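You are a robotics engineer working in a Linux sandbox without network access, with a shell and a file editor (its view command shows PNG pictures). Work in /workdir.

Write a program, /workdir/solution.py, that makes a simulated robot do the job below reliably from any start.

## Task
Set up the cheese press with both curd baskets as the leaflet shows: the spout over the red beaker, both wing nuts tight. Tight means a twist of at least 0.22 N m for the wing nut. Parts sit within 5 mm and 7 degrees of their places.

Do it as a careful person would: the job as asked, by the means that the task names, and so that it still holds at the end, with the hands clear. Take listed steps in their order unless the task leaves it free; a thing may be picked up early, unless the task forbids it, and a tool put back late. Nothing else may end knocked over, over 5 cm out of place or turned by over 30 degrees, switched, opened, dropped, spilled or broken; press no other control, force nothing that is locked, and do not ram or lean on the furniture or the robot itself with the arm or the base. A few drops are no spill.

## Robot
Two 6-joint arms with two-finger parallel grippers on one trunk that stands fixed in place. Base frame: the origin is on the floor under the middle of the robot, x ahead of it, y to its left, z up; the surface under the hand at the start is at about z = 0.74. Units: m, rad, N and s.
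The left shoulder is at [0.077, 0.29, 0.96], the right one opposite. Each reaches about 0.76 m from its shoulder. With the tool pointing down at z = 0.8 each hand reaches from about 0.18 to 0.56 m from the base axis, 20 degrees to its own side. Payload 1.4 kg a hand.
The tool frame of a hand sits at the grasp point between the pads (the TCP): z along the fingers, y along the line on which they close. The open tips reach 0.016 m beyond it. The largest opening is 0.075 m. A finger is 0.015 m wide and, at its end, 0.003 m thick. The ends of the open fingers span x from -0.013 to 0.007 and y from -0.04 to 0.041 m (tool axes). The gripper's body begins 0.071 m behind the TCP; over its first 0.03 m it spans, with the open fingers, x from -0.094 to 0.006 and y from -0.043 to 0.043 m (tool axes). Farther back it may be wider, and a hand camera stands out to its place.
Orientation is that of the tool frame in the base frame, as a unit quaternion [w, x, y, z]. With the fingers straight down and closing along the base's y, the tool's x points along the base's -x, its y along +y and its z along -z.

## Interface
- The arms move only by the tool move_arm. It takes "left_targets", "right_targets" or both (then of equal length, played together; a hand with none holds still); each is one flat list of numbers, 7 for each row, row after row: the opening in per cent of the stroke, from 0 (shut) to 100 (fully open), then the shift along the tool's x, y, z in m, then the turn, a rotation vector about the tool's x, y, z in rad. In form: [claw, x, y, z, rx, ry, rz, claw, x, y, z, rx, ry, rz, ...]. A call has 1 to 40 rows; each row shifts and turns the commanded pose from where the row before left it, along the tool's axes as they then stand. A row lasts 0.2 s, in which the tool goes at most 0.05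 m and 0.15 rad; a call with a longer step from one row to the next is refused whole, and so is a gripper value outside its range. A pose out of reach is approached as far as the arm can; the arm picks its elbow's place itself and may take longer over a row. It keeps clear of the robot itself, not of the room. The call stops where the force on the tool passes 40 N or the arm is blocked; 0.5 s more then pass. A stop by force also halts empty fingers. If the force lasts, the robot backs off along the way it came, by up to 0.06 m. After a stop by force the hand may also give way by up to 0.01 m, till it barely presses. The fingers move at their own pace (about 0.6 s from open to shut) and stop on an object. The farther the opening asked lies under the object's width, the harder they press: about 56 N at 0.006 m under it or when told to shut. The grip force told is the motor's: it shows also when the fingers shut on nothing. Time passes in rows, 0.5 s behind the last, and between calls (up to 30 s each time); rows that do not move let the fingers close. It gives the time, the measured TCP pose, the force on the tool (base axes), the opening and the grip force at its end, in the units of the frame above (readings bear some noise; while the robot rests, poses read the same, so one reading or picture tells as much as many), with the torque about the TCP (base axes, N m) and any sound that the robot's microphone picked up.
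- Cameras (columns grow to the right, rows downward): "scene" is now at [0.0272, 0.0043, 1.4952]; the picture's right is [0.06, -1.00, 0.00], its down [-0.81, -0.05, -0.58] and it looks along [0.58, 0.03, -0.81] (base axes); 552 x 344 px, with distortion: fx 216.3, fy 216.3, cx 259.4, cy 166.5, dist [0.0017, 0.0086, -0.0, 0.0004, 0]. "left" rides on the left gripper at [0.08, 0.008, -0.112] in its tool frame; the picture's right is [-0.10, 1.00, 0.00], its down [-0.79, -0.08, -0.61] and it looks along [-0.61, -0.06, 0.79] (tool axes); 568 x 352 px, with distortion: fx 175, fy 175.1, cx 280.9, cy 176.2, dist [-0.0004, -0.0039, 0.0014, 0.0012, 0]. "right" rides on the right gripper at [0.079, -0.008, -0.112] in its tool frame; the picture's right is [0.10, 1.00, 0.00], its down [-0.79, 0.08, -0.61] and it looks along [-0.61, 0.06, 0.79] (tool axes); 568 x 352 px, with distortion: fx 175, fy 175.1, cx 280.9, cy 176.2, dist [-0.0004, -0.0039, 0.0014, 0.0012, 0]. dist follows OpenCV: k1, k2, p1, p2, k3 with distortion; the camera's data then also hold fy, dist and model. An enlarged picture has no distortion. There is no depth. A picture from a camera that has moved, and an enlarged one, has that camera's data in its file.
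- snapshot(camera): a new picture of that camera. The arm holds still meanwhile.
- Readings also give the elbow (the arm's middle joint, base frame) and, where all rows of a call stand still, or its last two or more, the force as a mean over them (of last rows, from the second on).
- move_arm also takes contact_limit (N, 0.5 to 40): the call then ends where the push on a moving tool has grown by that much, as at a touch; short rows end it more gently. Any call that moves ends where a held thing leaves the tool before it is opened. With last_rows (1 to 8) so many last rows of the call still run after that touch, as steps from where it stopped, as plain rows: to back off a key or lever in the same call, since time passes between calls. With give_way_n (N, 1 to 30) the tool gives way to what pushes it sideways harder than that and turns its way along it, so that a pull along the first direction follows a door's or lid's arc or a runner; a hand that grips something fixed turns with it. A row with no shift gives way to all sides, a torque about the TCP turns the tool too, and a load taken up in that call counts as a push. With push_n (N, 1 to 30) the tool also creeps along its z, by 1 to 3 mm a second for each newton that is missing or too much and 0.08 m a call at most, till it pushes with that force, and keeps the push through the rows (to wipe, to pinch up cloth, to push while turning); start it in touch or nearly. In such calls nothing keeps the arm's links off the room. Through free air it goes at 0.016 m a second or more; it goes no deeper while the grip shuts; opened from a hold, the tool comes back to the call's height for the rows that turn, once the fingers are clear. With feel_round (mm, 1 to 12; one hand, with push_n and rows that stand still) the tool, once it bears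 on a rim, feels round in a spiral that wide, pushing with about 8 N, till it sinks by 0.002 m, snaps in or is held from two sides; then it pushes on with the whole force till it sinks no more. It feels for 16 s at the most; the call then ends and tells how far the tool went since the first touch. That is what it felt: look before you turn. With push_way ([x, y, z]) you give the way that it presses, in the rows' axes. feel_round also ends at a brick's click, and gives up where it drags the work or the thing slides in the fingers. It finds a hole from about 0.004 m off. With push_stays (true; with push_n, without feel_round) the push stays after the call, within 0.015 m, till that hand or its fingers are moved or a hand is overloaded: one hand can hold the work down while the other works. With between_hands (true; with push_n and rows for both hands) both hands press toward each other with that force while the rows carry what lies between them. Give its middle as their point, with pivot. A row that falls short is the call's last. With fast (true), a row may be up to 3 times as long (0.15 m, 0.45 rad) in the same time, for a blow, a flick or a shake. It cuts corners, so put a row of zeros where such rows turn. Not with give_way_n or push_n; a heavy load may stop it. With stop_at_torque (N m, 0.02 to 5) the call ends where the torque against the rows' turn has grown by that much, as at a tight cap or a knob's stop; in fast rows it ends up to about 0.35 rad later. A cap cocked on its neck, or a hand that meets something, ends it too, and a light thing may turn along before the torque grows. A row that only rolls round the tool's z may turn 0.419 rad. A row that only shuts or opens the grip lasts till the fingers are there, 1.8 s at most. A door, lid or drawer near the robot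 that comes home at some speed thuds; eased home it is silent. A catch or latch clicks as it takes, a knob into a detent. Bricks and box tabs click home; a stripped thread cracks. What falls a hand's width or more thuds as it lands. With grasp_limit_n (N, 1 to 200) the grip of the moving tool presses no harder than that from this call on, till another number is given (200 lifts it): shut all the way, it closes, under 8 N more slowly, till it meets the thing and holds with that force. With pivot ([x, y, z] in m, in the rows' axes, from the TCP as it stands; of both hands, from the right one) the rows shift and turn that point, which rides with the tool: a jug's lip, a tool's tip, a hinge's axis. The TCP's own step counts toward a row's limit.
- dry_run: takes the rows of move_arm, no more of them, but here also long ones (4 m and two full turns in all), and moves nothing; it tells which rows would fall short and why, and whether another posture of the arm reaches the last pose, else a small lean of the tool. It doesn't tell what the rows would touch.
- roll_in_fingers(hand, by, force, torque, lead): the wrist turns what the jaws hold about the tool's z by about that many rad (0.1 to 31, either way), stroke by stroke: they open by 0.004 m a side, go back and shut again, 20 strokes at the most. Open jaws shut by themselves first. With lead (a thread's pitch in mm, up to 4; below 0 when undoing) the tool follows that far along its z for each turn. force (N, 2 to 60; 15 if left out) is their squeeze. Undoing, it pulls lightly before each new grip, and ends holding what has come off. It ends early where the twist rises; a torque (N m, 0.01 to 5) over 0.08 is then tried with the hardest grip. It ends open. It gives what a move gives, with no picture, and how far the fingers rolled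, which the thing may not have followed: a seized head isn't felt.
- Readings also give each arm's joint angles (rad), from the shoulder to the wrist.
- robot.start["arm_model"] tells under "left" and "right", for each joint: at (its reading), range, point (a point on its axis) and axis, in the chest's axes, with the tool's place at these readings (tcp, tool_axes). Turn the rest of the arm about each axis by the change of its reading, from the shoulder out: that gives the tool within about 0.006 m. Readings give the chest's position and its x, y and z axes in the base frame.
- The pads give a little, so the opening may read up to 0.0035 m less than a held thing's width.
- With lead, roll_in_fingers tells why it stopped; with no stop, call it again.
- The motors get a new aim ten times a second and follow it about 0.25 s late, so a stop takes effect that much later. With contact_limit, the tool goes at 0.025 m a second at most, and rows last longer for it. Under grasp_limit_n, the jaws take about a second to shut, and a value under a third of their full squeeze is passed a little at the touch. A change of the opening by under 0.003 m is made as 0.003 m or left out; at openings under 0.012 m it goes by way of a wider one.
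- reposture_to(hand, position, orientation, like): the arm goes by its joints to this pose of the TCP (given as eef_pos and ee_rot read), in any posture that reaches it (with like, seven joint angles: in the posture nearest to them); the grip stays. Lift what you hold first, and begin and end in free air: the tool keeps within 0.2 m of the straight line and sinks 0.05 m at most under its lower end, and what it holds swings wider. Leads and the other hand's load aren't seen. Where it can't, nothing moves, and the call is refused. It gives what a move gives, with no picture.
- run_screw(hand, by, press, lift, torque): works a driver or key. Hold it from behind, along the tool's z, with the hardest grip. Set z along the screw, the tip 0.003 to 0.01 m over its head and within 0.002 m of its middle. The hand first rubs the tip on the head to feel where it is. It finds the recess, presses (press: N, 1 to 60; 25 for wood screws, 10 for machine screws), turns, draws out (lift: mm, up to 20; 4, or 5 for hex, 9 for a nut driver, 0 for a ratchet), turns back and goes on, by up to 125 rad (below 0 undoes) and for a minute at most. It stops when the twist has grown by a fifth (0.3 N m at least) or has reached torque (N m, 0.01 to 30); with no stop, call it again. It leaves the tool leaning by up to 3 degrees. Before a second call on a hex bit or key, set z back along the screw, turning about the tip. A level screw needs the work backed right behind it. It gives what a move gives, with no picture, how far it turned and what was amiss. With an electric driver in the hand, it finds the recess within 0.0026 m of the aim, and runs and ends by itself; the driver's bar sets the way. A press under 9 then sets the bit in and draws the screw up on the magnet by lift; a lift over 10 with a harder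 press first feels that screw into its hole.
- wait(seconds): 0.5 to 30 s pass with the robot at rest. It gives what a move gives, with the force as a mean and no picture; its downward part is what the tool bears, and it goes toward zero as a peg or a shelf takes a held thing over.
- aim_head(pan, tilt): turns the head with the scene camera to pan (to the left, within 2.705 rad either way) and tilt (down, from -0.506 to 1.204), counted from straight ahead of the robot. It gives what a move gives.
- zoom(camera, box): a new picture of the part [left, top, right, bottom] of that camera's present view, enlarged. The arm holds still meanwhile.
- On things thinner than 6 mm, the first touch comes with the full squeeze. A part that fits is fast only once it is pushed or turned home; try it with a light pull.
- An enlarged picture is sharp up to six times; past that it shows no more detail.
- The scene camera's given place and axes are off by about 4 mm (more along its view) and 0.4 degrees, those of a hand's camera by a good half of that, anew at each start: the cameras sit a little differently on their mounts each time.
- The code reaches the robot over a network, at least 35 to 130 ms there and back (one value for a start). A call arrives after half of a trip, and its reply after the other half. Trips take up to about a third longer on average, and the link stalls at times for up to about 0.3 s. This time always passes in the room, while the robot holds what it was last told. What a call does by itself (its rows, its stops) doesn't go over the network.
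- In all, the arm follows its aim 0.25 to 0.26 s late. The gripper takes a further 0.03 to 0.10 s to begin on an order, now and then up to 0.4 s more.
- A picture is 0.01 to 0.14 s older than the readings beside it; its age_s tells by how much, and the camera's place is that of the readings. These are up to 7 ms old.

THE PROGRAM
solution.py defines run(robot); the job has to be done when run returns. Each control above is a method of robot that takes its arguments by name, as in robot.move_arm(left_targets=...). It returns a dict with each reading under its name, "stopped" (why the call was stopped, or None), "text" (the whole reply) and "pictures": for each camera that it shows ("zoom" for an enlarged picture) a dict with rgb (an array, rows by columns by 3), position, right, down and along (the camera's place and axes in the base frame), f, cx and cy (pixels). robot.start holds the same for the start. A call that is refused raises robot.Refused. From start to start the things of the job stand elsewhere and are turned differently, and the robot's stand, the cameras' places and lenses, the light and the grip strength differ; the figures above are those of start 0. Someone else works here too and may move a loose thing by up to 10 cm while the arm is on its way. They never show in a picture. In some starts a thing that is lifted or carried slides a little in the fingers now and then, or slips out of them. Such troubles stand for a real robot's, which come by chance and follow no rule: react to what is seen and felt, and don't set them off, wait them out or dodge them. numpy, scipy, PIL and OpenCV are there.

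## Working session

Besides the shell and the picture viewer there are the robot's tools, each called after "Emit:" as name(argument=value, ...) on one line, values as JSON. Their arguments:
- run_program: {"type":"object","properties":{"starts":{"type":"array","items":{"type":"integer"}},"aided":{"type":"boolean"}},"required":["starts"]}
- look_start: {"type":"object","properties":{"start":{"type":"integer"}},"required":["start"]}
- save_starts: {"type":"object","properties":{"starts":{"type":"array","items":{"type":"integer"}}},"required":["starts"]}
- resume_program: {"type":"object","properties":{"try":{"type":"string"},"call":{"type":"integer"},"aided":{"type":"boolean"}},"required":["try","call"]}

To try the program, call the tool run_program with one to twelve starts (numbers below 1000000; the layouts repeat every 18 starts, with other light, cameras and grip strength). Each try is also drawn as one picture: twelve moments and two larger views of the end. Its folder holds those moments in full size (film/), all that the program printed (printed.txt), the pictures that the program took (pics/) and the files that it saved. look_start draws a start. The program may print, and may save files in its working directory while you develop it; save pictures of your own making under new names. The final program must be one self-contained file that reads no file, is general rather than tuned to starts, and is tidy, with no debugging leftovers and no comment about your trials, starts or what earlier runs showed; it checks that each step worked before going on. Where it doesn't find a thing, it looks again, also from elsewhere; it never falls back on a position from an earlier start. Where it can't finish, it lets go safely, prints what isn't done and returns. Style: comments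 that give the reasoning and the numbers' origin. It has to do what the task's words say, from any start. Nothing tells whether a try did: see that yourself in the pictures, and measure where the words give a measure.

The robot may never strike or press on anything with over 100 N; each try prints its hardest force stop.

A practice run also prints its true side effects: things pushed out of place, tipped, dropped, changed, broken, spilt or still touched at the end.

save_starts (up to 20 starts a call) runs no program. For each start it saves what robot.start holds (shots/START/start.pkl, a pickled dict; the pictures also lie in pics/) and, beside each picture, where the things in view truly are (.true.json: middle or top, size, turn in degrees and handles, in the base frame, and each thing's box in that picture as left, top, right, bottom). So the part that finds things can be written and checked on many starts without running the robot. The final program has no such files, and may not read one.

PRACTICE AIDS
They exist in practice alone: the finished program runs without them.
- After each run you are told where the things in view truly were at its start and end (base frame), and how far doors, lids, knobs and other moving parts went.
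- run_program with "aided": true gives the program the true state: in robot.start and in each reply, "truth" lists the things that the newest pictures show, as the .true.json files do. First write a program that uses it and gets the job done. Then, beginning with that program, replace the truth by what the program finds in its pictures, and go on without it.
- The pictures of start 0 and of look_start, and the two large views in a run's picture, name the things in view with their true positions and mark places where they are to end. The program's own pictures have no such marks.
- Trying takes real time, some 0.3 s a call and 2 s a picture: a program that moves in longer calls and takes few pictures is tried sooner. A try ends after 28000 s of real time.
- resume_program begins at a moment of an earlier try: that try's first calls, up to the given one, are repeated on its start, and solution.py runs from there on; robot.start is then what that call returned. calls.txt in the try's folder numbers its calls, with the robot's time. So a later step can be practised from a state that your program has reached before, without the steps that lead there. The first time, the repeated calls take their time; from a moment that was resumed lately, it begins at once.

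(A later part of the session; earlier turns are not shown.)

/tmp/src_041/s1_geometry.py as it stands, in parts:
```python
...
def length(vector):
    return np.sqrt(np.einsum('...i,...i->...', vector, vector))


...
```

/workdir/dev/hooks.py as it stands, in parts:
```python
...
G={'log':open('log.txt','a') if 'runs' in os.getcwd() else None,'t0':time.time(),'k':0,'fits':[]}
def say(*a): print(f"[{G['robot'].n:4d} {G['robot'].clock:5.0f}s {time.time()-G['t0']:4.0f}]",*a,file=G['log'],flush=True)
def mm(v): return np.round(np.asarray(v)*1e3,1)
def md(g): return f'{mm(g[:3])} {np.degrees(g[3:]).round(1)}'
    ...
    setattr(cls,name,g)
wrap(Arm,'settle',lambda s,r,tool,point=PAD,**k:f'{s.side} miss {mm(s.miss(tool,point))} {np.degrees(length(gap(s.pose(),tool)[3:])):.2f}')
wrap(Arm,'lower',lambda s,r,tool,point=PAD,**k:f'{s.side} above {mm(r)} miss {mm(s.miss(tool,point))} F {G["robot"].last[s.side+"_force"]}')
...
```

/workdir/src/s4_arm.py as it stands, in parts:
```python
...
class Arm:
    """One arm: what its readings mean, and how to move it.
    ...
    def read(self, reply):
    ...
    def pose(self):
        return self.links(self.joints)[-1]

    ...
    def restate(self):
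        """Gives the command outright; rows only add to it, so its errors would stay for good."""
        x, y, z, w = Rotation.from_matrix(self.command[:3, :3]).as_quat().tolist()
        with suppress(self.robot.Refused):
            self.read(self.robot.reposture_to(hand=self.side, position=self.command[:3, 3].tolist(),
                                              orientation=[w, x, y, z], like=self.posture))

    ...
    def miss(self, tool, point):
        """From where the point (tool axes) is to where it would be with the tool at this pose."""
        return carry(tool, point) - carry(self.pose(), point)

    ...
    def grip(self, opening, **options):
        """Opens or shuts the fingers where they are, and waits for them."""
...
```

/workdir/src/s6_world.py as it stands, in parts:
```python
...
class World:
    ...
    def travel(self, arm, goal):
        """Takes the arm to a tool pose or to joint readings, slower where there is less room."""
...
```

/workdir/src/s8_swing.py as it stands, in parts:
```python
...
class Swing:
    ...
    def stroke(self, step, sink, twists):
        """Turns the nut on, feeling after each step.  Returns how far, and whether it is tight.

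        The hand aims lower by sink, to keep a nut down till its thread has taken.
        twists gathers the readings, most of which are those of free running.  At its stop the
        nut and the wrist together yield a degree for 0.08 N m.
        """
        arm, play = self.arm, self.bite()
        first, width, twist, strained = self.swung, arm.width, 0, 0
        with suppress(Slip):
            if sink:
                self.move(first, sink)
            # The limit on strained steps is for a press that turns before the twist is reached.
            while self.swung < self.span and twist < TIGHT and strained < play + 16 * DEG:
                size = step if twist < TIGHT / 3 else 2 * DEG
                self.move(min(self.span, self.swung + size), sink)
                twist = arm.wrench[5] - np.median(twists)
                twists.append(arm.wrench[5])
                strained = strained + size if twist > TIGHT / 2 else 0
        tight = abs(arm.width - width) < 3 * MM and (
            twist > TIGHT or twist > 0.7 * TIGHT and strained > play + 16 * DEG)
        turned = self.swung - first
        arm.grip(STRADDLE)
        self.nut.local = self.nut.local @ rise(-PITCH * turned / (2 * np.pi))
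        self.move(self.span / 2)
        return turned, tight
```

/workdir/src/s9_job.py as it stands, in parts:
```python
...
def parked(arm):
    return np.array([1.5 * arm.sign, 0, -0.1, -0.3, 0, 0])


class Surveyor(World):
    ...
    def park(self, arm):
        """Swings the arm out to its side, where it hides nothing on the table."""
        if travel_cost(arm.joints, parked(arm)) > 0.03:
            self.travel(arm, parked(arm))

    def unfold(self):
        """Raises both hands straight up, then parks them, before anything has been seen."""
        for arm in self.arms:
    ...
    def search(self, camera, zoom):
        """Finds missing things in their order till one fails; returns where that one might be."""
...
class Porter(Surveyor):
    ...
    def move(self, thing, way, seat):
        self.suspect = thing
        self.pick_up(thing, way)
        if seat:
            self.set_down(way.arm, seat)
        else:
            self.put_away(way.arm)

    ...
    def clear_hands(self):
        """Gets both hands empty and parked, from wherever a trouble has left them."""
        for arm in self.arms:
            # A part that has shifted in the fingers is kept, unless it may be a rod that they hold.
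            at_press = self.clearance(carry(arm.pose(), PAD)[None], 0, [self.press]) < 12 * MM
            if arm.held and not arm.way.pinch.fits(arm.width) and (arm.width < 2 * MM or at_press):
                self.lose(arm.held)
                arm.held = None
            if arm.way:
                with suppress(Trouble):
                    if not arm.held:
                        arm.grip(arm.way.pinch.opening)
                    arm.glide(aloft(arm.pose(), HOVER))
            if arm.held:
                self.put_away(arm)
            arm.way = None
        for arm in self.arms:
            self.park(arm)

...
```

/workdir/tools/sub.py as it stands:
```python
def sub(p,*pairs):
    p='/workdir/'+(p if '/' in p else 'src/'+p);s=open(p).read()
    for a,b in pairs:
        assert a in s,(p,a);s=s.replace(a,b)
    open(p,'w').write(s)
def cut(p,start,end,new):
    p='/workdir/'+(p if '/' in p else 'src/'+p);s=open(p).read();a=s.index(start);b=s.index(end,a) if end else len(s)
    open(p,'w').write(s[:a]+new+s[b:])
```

```bash
cd /workdir; cat runs/057_start140/log.txt | cut -c1-200
```

```text
[   9    20s   16] left 5 1.9 dq [-0.003 -0.003  0.011 -0.011 -0.    -0.003] [1.2 0.8 1.7] [0.1 0.2 0.4]
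[  10    21s   17] left 5 1.97 dq [-0.001 -0.003  0.009 -0.006 -0.001 -0.008] [0.  1.4 1.4] [-0.1  0.1  0.5]
[  11    22s   18] left 5 2.01 dq [-0.001 -0.002  0.008 -0.007 -0.004 -0.014] [0.9 1.2 1. ] [-0.   0.3  0.8]
[  12    23s   18] left 5 2.04 dq [ 0.003 -0.002  0.009 -0.009 -0.004 -0.041] [-0.4  1.6  1.4] [0.  0.2 2.2]
[  13    23s   19] left 5 2.07 dq [ 0.009  0.001  0.002  0.001 -0.009 -0.071] [-2.   2.5  0.7] [-0.3  0.2  3.6]
[  14    28s   22]   back [-1.6 -0.5  1.8] [-0.  -0.1 -0.2]
[  16    32s   26] left 5 -1.9 dq [-0.001  0.002 -0.001  0.003  0.001  0.006] [-0.2 -0.8  0.6] [ 0.2 -0.1 -0.3]
[  17    33s   26] left 5 -1.97 dq [-0.002 -0.001  0.002  0.     0.004  0.01 ] [-0.3 -0.9  0.2] [ 0.2  0.1 -0.5]
[  18    34s   27] left 5 -2.01 dq [ 0.002 -0.001  0.005 -0.003 -0.002  0.007] [ 0.3 -1.   1. ] [ 0.  -0.1 -0.5]
[  19    35s   28] left 5 -2.04 dq [ 0.003 -0.003  0.006 -0.005 -0.001  0.004] [ 0.6 -0.9  0.2] [-0.1  0.1 -0.4]
[  20    36s   29] left 5 -2.07 dq [-0.005 -0.    -0.     0.002  0.002  0.019] [-1.4 -0.3 -0.2] [ 0.1 -0.  -0.8]
[  21    40s   32]   back [-0.1  1.2 -0.7] [ 0.  -0.1  0.2]
[  23    44s   36] left 4 1.45 dq [-0.002  0.013 -0.015  0.05  -0.008  0.044] [ 1.1 -2.  -0.7] [0.5 0.2 0.3]
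[  24    45s   36] left 4 1.5 dq [ 0.004 -0.004  0.008 -0.015 -0.011 -0.012] [ 0.5 -2.1  0.9] [0.5 0.1 0.1]
[  25    46s   37] left 4 1.53 dq [ 0.004 -0.002  0.008 -0.007 -0.008 -0.006] [ 1.1 -2.1  1.1] [0.4 0.2 0.2]
[  26    47s   38] left 4 1.55 dq [ 0.006 -0.02   0.028 -0.09  -0.024 -0.087] [-0.7 -3.   1.6] [1.2 0.1 0.2]
[  27    50s   40]   back [-0.8 -1.9 -0.2] [ 0.6 -0.1  0.4]
[  29    54s   44] left 4 -1.45 dq [-0.    -0.004  0.008 -0.012  0.007  0.008] [0.2 1.9 0.2] [-0.4 -0.1  0. ]
[  30    55s   45] left 4 -1.5 dq [ 0.    -0.012  0.022 -0.047  0.006  0.04 ] [-0.1  2.   0.2] [-0.4 -0.2 -0.2]
[  31    56s   45] left 4 -1.53 dq [ 0.003  0.004 -0.003  0.014  0.006 -0.017] [-0.2  2.  -0.7] [-0.4 -0.1  0.1]
[  32    57s   46] left 4 -1.55 dq [-0.002 -0.007  0.009 -0.053  0.028  0.049] [-2.2  4.4  0.5] [-1.6 -0.   0.1]
[  33    60s   48]   back [1.6 0.6 0.5] [-0.9  0.3  0.1]
[  35    62s   50] left 3 -0.12 dq [-0.004  0.003 -0.001 -0.006  0.003  0.001] [-1.7 -0.8  0.8] [-0.1 -0.2  0.2]
[  36    63s   51] left 3 -0.07 dq [ 0.001  0.002 -0.003  0.     0.001  0.005] [-0.7  0.1  0.1] [-0.  -0.  -0.3]
[  37    64s   51] left 3 -0.04 dq [-0.002  0.004 -0.003 -0.002  0.003  0.002] [-1.4 -0.3  0.4] [-0.1 -0.1  0. ]
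[  38    65s   52] left 3 -0.02 dq [-0.002  0.001  0.005 -0.02   0.004  0.005] [-3.9 -0.1  2.1] [-0.2 -0.8 -0.1]
[  39    66s   52]   back [-2.4  0.   2.5] [-0.2 -0.6  0. ]
[  41    71s   55] right 5 1.9 dq [-0.    -0.002  0.005  0.001 -0.    -0.006] [-0.3  1.8  0.6] [-0.2 -0.1  0.3]
[  42    71s   56] right 5 1.97 dq [-0.001 -0.001  0.004  0.001 -0.001 -0.016] [0.  2.1 0.7] [-0.3 -0.   1. ]
[  43    72s   57] right 5 2.01 dq [-0.003 -0.003  0.006 -0.     0.003 -0.053] [-0.1  4.   0.6] [-0.1 -0.1  3.2]
[  44    73s   57] right 5 2.04 dq [-0.002 -0.002  0.005 -0.     0.001 -0.082] [-0.3  5.   0.5] [-0.1 -0.1  4.8]
[  45    74s   58] right 5 2.07 dq [ 0.005 -0.001  0.004  0.    -0.005 -0.111] [-1.6  5.2  0.7] [-0.3  0.1  6.1]
[  46    78s   60]   back [-0.1 -0.9  0.5] [-0.1  0.2 -0.1]
[  48    83s   64] right 5 -1.9 dq [ 0.002  0.003 -0.004  0.005 -0.002  0.005] [ 0.3 -0.7  0.3] [ 0.2 -0.1 -0.4]
[  49    84s   65] right 5 -1.97 dq [ 0.003  0.001  0.004 -0.003 -0.002  0.005] [ 0.5 -0.7  1.3] [ 0.  -0.1 -0.4]
[  50    84s   66] right 5 -2.01 dq [-0.    -0.001  0.004 -0.003  0.001  0.005] [-0.1 -0.5  0.9] [ 0.1  0.  -0.3]
[  51    85s   66] right 5 -2.04 dq [ 0.004  0.     0.003 -0.001 -0.004  0.001] [ 0.3 -0.9  1. ] [ 0.  -0.2 -0.3]
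[  52    86s   67] right 5 -2.07 dq [-0.008  0.     0.002 -0.001  0.006  0.02 ] [-1.6  0.1  0.6] [ 0.1  0.1 -0.7]
[  53    90s   70]   back [-0.  -0.4  0.2] [-0.1 -0.   0. ]
[  55    94s   74] right 4 1.45 dq [-0.011 -0.022  0.02  -0.02  -0.008 -0.017] [ 1.8  0.3 -2.8] [ 0.7 -0.7 -0.2]
[  56    96s   75] right 4 1.5 dq [-0.004 -0.012  0.013  0.029 -0.005  0.02 ] [ 4.9  0.1 -1.2] [ 0.4 -0.1  0.6]
[  57    96s   76] right 4 1.53 dq [-0.003  0.007  0.023  0.003 -0.006 -0.004] [ 1.1 -7.7 -0.5] [ 0.4 -0.1  2.1]
[  58    97s   77] right 4 1.55 dq [ 0.005 -0.023  0.033 -0.145 -0.027 -0.112] [-4.5 -4.4  1.4] [ 1.4 -0.1 -1.3]
[  59   101s   79]   back [ 2.4 -3.2 -4.8] [ 0.7  0.7 -1. ]
[  61   105s   83] right 4 -1.45 dq [ 0.001  0.027 -0.025  0.047  0.004 -0.047] [-2.1  4.  -0.1] [-0.2  0.3 -0.2]
[  62   106s   83] right 4 -1.5 dq [-0.004  0.029 -0.027  0.076  0.006 -0.07 ] [0.4 3.5 1. ] [-0.2  0.6 -0.4]
[  63   107s   84] right 4 -1.53 dq [-0.007 -0.004 -0.024  0.025  0.009 -0.024] [ 1.4 -5.5  1.3] [-0.3  0.3  1.6]
[  64   108s   85] right 4 -1.55 dq [-0.007 -0.017  0.014 -0.03   0.027  0.031] [2.5 1.6 1.8] [-1.4  0.3  0.1]
[  65   111s   88]   back [-1.1 -0.2  3.5] [-0.5 -0.5 -1.4]
[  67   113s   89] right 3 -0.12 dq [-0.001 -0.001 -0.    -0.01   0.011  0.03 ] [-2.5  0.3  0.1] [-0.6 -0.7 -1.7]
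[  68   113s   91] right 3 -0.07 dq [-0.002 -0.     0.001  0.002  0.015  0.013] [0.6 1.4 0.1] [-0.8  0.1 -0.6]
[  69   114s   91] right 3 -0.04 dq [ 0.001 -0.001  0.002 -0.003  0.006  0.003] [-0.3  1.2  0.3] [-0.4 -0.1 -0.2]
[  70   115s   92] right 3 -0.02 dq [ 0.    -0.003  0.01  -0.023  0.007  0.002] [-3.5  1.1  2.4] [-0.4 -0.9 -0.1]
[  71   116s   93]   back [-1.8 -2.5  0.9] [ 0.3 -0.6 -0.1]
```

```bash
cd /workdir; grep -h "tight True" runs/05[34]_start*/log.txt | sed 's/.*stroke//' | cut -c1-170 | awk '{print}' | head -70; python - <<'E'
import re,glob,numpy as np
L=np.array([-2.58, -1.535, -1.33, -3.106, -1.535, -2.059]);H=np.array([2.58, 2.059, 1.483, -0.035, 1.535, 2.059])
n=0;bad=[]
for f in sorted(glob.glob('/workdir/runs/05[34]_start*/log.txt')+glob.glob('/workdir/runs/049_start*/log.txt')):
    dq={}
    for l in open(f):
        m=re.search(r'calibrate (\w+) dq \[(.*?)\]',l)
        if m: dq[m[1]]=np.radians(np.array(m[2].split(),float))
        m=re.search(r'travel (\w+) to \[(.*?)\] q \[(.*?)\]',l)
        if m and m[1] in dq:
            q=np.array(m[3].split(),float)+dq[m[1]];n+=1;s=np.minimum(q-L,H-q)
            if s.min()<.015: bad.append((f.split('/')[3],l[1:5],s.argmin(),s.min().round(3)))
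print(n,len(bad),bad)
E
```

```text
 turned 96 tight True span 110 last [0.37 0.24 0.21 0.07 0.21 1.13] | est-true [ 6.6 -2.8 -0.5] true [0.514, -0.051, 0.956] tilt 0 yaw -177.0
 turned 74 tight True span 110 last [0.23 0.25 0.22 0.23 0.15 0.88] | est-true [-0.4  1.7  0.9] true [0.547, 0.121, 0.956] tilt 0 yaw 22.0
 turned 40 tight True span 110 last [0.37 0.22 0.2  0.06 0.26 1.18] | est-true [ 3.2  0.4 -0.3] true [0.512, -0.051, 0.956] tilt 0 yaw -178.0
 turned 6 tight True span 110 last [0.45 0.29 0.29 0.22 0.17 0.56] | est-true [ 0.8  0.8 -0.9] true [0.387, 0.141, 0.956] tilt 0 yaw -75.0
 turned 36 tight True span 110 last [0.23 0.19 0.22 0.23 0.2  0.56] | est-true [ 1.1 -2.3 -1.9] true [0.56, 0.113, 0.956] tilt 0 yaw -129.0
 turned 6 tight True span 110 last [0.19 0.22 0.23 0.2  0.56 0.58] | est-true [ 0.2 -0.3 -0.3] true [0.387, 0.141, 0.956] tilt 0 yaw -75.0
 turned 38 tight True span 110 last [0.23 0.22 0.18 0.17 0.39 0.68] | est-true [ 0.  -0.7  1.1] true [0.419, 0.109, 0.955] tilt 0 yaw -129.0
 turned 40 tight True span 110 last [0.24 0.19 0.22 0.33 0.13 0.65] | est-true [ 0.1 -1.5  0.1] true [0.594, 0.091, 0.956] tilt 0 yaw 52.0
 turned 8 tight True span 110 last [0.22 0.33 0.13 0.65 0.54 0.79] | est-true [0.8 0.8 0.2] true [0.419, 0.109, 0.956] tilt 0 yaw -129.0
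 turned 42 tight True span 110 last [0.19 0.2  0.2  0.14 0.23 0.58] | est-true [ 0.4 -1.1 -0.1] true [0.486, 0.25, 0.956] tilt 0 yaw -112.0
 turned 86 tight True span 110 last [0.27 0.22 0.08 0.06 0.35 0.58] | est-true [-0.1 -2.1 -0.2] true [0.493, 0.074, 0.956] tilt 0 yaw 122.0
 turned 8 tight True span 110 last [0.08 0.06 0.35 0.58 0.51 0.61] | est-true [ 0.1 -2.9 -0.3] true [0.486, 0.25, 0.956] tilt 0 yaw -112.0
 turned 22 tight True span 110 last [0.25 0.37 0.28 0.28 0.29 0.56] | est-true [0.7 4.2 1.2] true [0.38, 0.068, 0.956] tilt 0 yaw -119.0
 turned 42 tight True span 110 last [ 0.2   0.12 -0.01  0.49  0.38  0.6 ] | est-true [-0.1  3.8 -1.3] true [0.555, 0.056, 0.957] tilt 0 yaw -170.0
 turned 10 tight True span 110 last [0.49 0.38 0.6  0.56 0.55 0.6 ] | est-true [0.3 4.2 1.7] true [0.38, 0.068, 0.956] tilt 0 yaw -119.0
 turned 6 tight True span 110 last [0.19 0.22 0.11 0.16 0.41 0.59] | est-true [ 0.9 12.   1.3] true [0.279, 0.118, 0.956] tilt 0 yaw -103.0
 turned 38 tight True span 110 last [0.19 0.28 0.2  0.17 0.24 0.59] | est-true [-0.4 10.8 -0.1] true [0.455, 0.112, 0.956] tilt 0 yaw -121.0
 turned 6 tight True span 110 last [0.28 0.2  0.17 0.24 0.59 0.73] | est-true [ 0.3 12.2  1.4] true [0.279, 0.118, 0.956] tilt 0 yaw -103.0
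 turned 42 tight True span 110 last [0.25 0.26 0.29 0.36 0.24 0.65] | est-true [-0.7  4.4  0.3] true [0.481, 0.087, 0.956] tilt 0 yaw -130.0
 turned 14 tight True span 110 last [0.25 0.44 0.39 0.4  0.56 0.59] | est-true [-0.4  4.1 -0.8] true [0.482, 0.263, 0.957] tilt 0 yaw 111.0
 turned 6 tight True span 110 last [0.44 0.39 0.4  0.56 0.59 0.71] | est-true [-1.   5.1 -0.4] true [0.481, 0.087, 0.956] tilt 0 yaw -130.0
 turned 74 tight True span 110 last [0.16 0.29 0.17 0.52 0.55 0.64] | est-true [-0.7 -7.   0.9] true [0.419, -0.029, 0.956] tilt 0 yaw -99.0
 turned 96 tight True span 110 last [0.3  0.35 0.22 0.09 0.08 0.58] | est-true [ 0.5 -4.6  1.3] true [0.421, 0.147, 0.956] tilt 0 yaw 104.0
 turned 42 tight True span 110 last [0.25 0.1  0.05 0.46 0.54 0.73] | est-true [-0.4 -5.5  0.6] true [0.418, -0.029, 0.956] tilt 0 yaw -99.0
 turned 60 tight True span 110 last [0.29 0.28 0.17 0.07 0.19 0.95] | est-true [ 0.4 -3.5  0.4] true [0.353, 0.16, 0.956] tilt 0 yaw 151.0
 turned 80 tight True span 110 last [0.45 0.47 0.44 0.48 0.45 0.6 ] | est-true [ 0.7 -5.2  0.6] true [0.355, -0.016, 0.957] tilt 0 yaw 51.0
 turned 36 tight True span 110 last [0.31 0.23 0.25 0.03 0.41 0.66] | est-true [-0.  -5.   0.8] true [0.353, 0.16, 0.956] tilt 0 yaw 151.0
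 turned 42 tight True span 110 last [0.26 0.23 0.32 0.26 0.45 0.66] | est-true [ 0.8 -7.   0. ] true [0.386, 0.241, 0.956] tilt 0 yaw 46.0
 turned 74 tight True span 110 last [0.3  0.19 0.13 0.12 0.42 0.58] | est-true [ 0.9 -7.1 -0.7] true [0.394, 0.065, 0.957] tilt 0 yaw 118.0
 turned 8 tight True span 110 last [0.13 0.12 0.42 0.58 0.52 0.64] | est-true [ 0.9 -8.2  0.2] true [0.386, 0.241, 0.956] tilt 0 yaw 46.0
 turned 84 tight True span 110 last [0.18 0.08 0.12 0.4  0.5  0.64] | est-true [ 1.7 -3.5  1. ] true [0.278, 0.118, 0.956] tilt 0 yaw -45.0
 turned 38 tight True span 110 last [0.23 0.18 0.22 0.17 0.38 0.62] | est-true [ 0.1 -4.8  0.3] true [0.454, 0.112, 0.956] tilt 0 yaw 58.0
 turned 36 tight True span 110 last [0.27 0.3  0.2  0.16 0.02 0.66] | est-true [ 0.1 -4.   1.3] true [0.279, 0.118, 0.956] tilt 0 yaw -45.0
 turned 32 tight True span 110 last [0.35 0.28 0.27 0.39 0.53 0.62] | est-true [ 1.7 -0.2  1.5] true [0.376, 0.067, 0.956] tilt 0 yaw 53.0
 turned 48 tight True span 110 last [0.23 0.14 0.11 0.26 0.29 0.62] | est-true [-0.9 -1.2 -1. ] true [0.552, 0.053, 0.957] tilt 0 yaw -177.0
 turned 6 tight True span 110 last [0.14 0.11 0.26 0.29 0.62 0.66] | est-true [ 0.6 -1.   1.8] true [0.376, 0.068, 0.956] tilt 0 yaw 53.0
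 turned 6 tight True span 110 last [0.35 0.25 0.45 0.42 0.36 0.58] | est-true [0.4 4.4 0.1] true [0.39, 0.251, 0.956] tilt 0 yaw 103.0
 turned 16 tight True span 110 last [0.32 0.31 0.52 0.39 0.46 0.56] | est-true [ 1.2  4.4 -0.5] true [0.384, 0.075, 0.957] tilt 0 yaw 85.0
 turned 34 tight True span 110 last [0.32 0.36 0.27 0.2  0.   0.6 ] | est-true [ 0.3  3.  -0.8] true [0.39, 0.251, 0.957] tilt 0 yaw 103.0
 turned 12 tight True span 110 last [0.22 0.17 0.16 0.16 0.12 0.6 ] | est-true [ 1.2 10.3  1. ] true [0.279, 0.119, 0.956] tilt 0 yaw -110.0
 turned 96 tight True span 110 last [0.27 0.2  0.18 0.08 0.53 0.71] | est-true [-0.2  8.2  0.3] true [0.455, 0.113, 0.956] tilt 0 yaw 133.0
 turned 6 tight True span 110 last [0.2  0.18 0.08 0.53 0.71 0.57] | est-true [0.2 9.1 1.2] true [0.279, 0.119, 0.956] tilt 0 yaw -110.0
 turned 26 tight True span 110 last [0.24 0.35 0.4  0.42 0.26 0.65] | est-true [ 0.5  1.8 -0.1] true [0.48, 0.087, 0.956] tilt 0 yaw 68.0
 turned 36 tight True span 110 last [0.41 0.4  0.46 0.43 0.21 0.59] | est-true [ 0.5  2.  -1. ] true [0.482, 0.263, 0.957] tilt 0 yaw 115.0
 turned 6 tight True span 110 last [0.4  0.46 0.43 0.21 0.59 0.59] | est-true [ 0.2  2.4 -0.3] true [0.48, 0.087, 0.956] tilt 0 yaw 68.0
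 turned 6 tight True span 110 last [0.35 0.31 0.29 0.24 0.17 0.67] | est-true [ 0.5 10.3  0.2] true [0.386, 0.241, 0.956] tilt 0 yaw 101.0
 turned 14 tight True span 110 last [0.48 0.5  0.53 0.47 0.59 0.64] | est-true [ 0.2  8.6 -0.7] true [0.393, 0.066, 0.957] tilt 0 yaw -105.0
 turned 34 tight True span 110 last [0.39 0.29 0.27 0.04 0.4  0.71] | est-true [ 0.4  9.  -0.7] true [0.386, 0.241, 0.957] tilt 0 yaw 101.0
 turned 66 tight True span 110 last [0.31 0.28 0.23 0.13 0.08 0.64] | est-true [ 0.2 12.4  1.3] true [0.353, 0.16, 0.956] tilt 0 yaw 151.0
 turned 6 tight True span 110 last [0.27 0.18 0.06 0.06 0.46 0.64] | est-true [ 0.5 12.1  1. ] true [0.355, -0.017, 0.957] tilt 0 yaw 32.0
 turned 40 tight True span 110 last [0.29 0.19 0.07 0.09 0.58 0.83] | est-true [ 0.5 12.1  1.3] true [0.353, 0.159, 0.956] tilt 0 yaw 151.0
 turned 6 tight True span 110 last [0.21 0.22 0.19 0.06 0.02 0.6 ] | est-true [ 0.4  1.9 -0.8] true [0.386, 0.242, 0.957] tilt 0 yaw 107.0
 turned 56 tight True span 110 last [0.43 0.56 0.46 0.43 0.45 0.59] | est-true [ 0.6  1.6 -0.9] true [0.393, 0.066, 0.957] tilt 0 yaw 141.0
 turned 36 tight True span 110 last [0.29 0.31 0.18 0.19 0.04 0.66] | est-true [ 0.1  0.4 -0.6] true [0.386, 0.242, 0.957] tilt 0 yaw 107.0
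 turned 38 tight True span 110 last [0.16 0.24 0.19 0.19 0.53 0.63] | est-true [1.2 6.  0.6] true [0.278, 0.118, 0.956] tilt 0 yaw -135.0
 turned 80 tight True span 110 last [0.17 0.23 0.28 0.13 0.34 0.61] | est-true [ 0.4  4.6 -0. ] true [0.454, 0.111, 0.956] tilt 0 yaw -168.0
 turned 6 tight True span 110 last [0.23 0.28 0.13 0.34 0.61 0.64] | est-true [0.9 5.7 1. ] true [0.278, 0.118, 0.956] tilt 0 yaw -135.0
1931 0 []
```

```bash
cd /workdir; python - <<'E'
import sys;sys.path.insert(0,'tools')
from sub import *
sub('s4_arm.py',
('''        """Gives the command outright; rows only add to it, so its errors would stay for good."""
''','''        """Gives the command outright.

        Rows only add to it, and near a joint's limit the robot trims it without telling.
        """
'''))
sub('s9_job.py',
("""            self.travel(arm, parked(arm))

""","""            self.travel(arm, parked(arm))
            arm.restate()

"""),
("""                    if not arm.held:
                        arm.grip(arm.way.pinch.opening)
""","""                    if not arm.held:    # opened wide, fingers inside a part would take it along
                        arm.grip(min(arm.width + 16 * MM, arm.way.pinch.opening))
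"""))
sub('s8_swing.py',
("""        self.move(self.span / 2)
        return""","""        self.move(self.span / 2)
        arm.restate()
        return"""))
sub('dev/hooks.py',
("""f'{s.side} miss {mm(s.miss(tool,point))} {np.degrees(length(gap(s.pose(),tool)[3:])):.2f}')""",
 """f'{s.side} miss {mm(s.miss(tool,point))} {np.degrees(length(gap(s.pose(),tool)[3:])):.2f} lead {md(s.lead)}')
_restate=Arm.restate
def restate(s):
    T,n=s.reading,G['robot'].n;_restate(s);say('restate',s.side,'moved',md(gap(T,s.reading)),'REFUSED'*(n==G['robot'].n))
Arm.restate=restate"""))
E
grep -n "start_afresh" -r src dev tools | head; sed -n '/def send/,/def aim/p' src/s4_arm.py; cp tools/stub_full.py solution.py
```

```text
    def send(self, joints, **options):
        """Plays these joint readings as rows.  To be stopped or to fall short is a trouble."""
        joints = np.asarray(joints)
        poses = self.led(link_poses(self.foot, joints - self.droop(joints))[-1])
        for first in range(0, len(poses), 40):
            part = poses[first:first + 40]
            steps = gap(np.concatenate([[self.command], part[:-1]]), part)
            rows = np.insert(steps, 0, 100 * np.clip(self.opening / STROKE, 0, 1), 1)
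            reply = self.robot.move_arm(**{self.side + '_targets': rows.ravel().tolist()},
                                        **options)
            self.command = part[-1]
            self.read(reply)
            stop = reply['stopped'] or 'out of reach' in reply['text'] and 'short of its aim'
            if stop:
                # After a stop the rows count on from where the tool is.  A call that only fell
                # short does not tell where its command has ended, so that is set.
                self.command, self.lead[:] = self.reading, 0
                if not reply['stopped'] and leeway(self.joints) > 0.01:
                    self.restate()
                kind = Slip if 'left the tool' in stop else Trouble
                raise kind(f'the {self.side} arm was {stop}')

    def restate(self):
        """Gives the command outright.

        Rows only add to it, and near a joint's limit the robot trims it without telling.
        """
        x, y, z, w = Rotation.from_matrix(self.command[:3, :3]).as_quat().tolist()
        with suppress(self.robot.Refused):
            self.read(self.robot.reposture_to(hand=self.side, position=self.command[:3, 3].tolist(),
                                              orientation=[w, x, y, z], like=self.posture))

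    def aim(self):
```

```bash
cd /workdir; python - <<'E'
import sys;sys.path.insert(0,'tools')
from sub import *
sub('s4_arm.py',
("""            self.read(self.robot.reposture_to(hand=self.side, position=self.command[:3, 3].tolist(),
                                              orientation=[w, x, y, z], like=self.posture))
""","""            reply = self.robot.reposture_to(hand=self.side, position=self.command[:3, 3].tolist(),
                                            orientation=[w, x, y, z], like=self.posture)
            self.read(reply)
            if reply['stopped']:
                self.command = self.reading
"""))
E
python -c "
import sys;sys.path.insert(0,'dev');import hooks"
```

```text
(no output)
```

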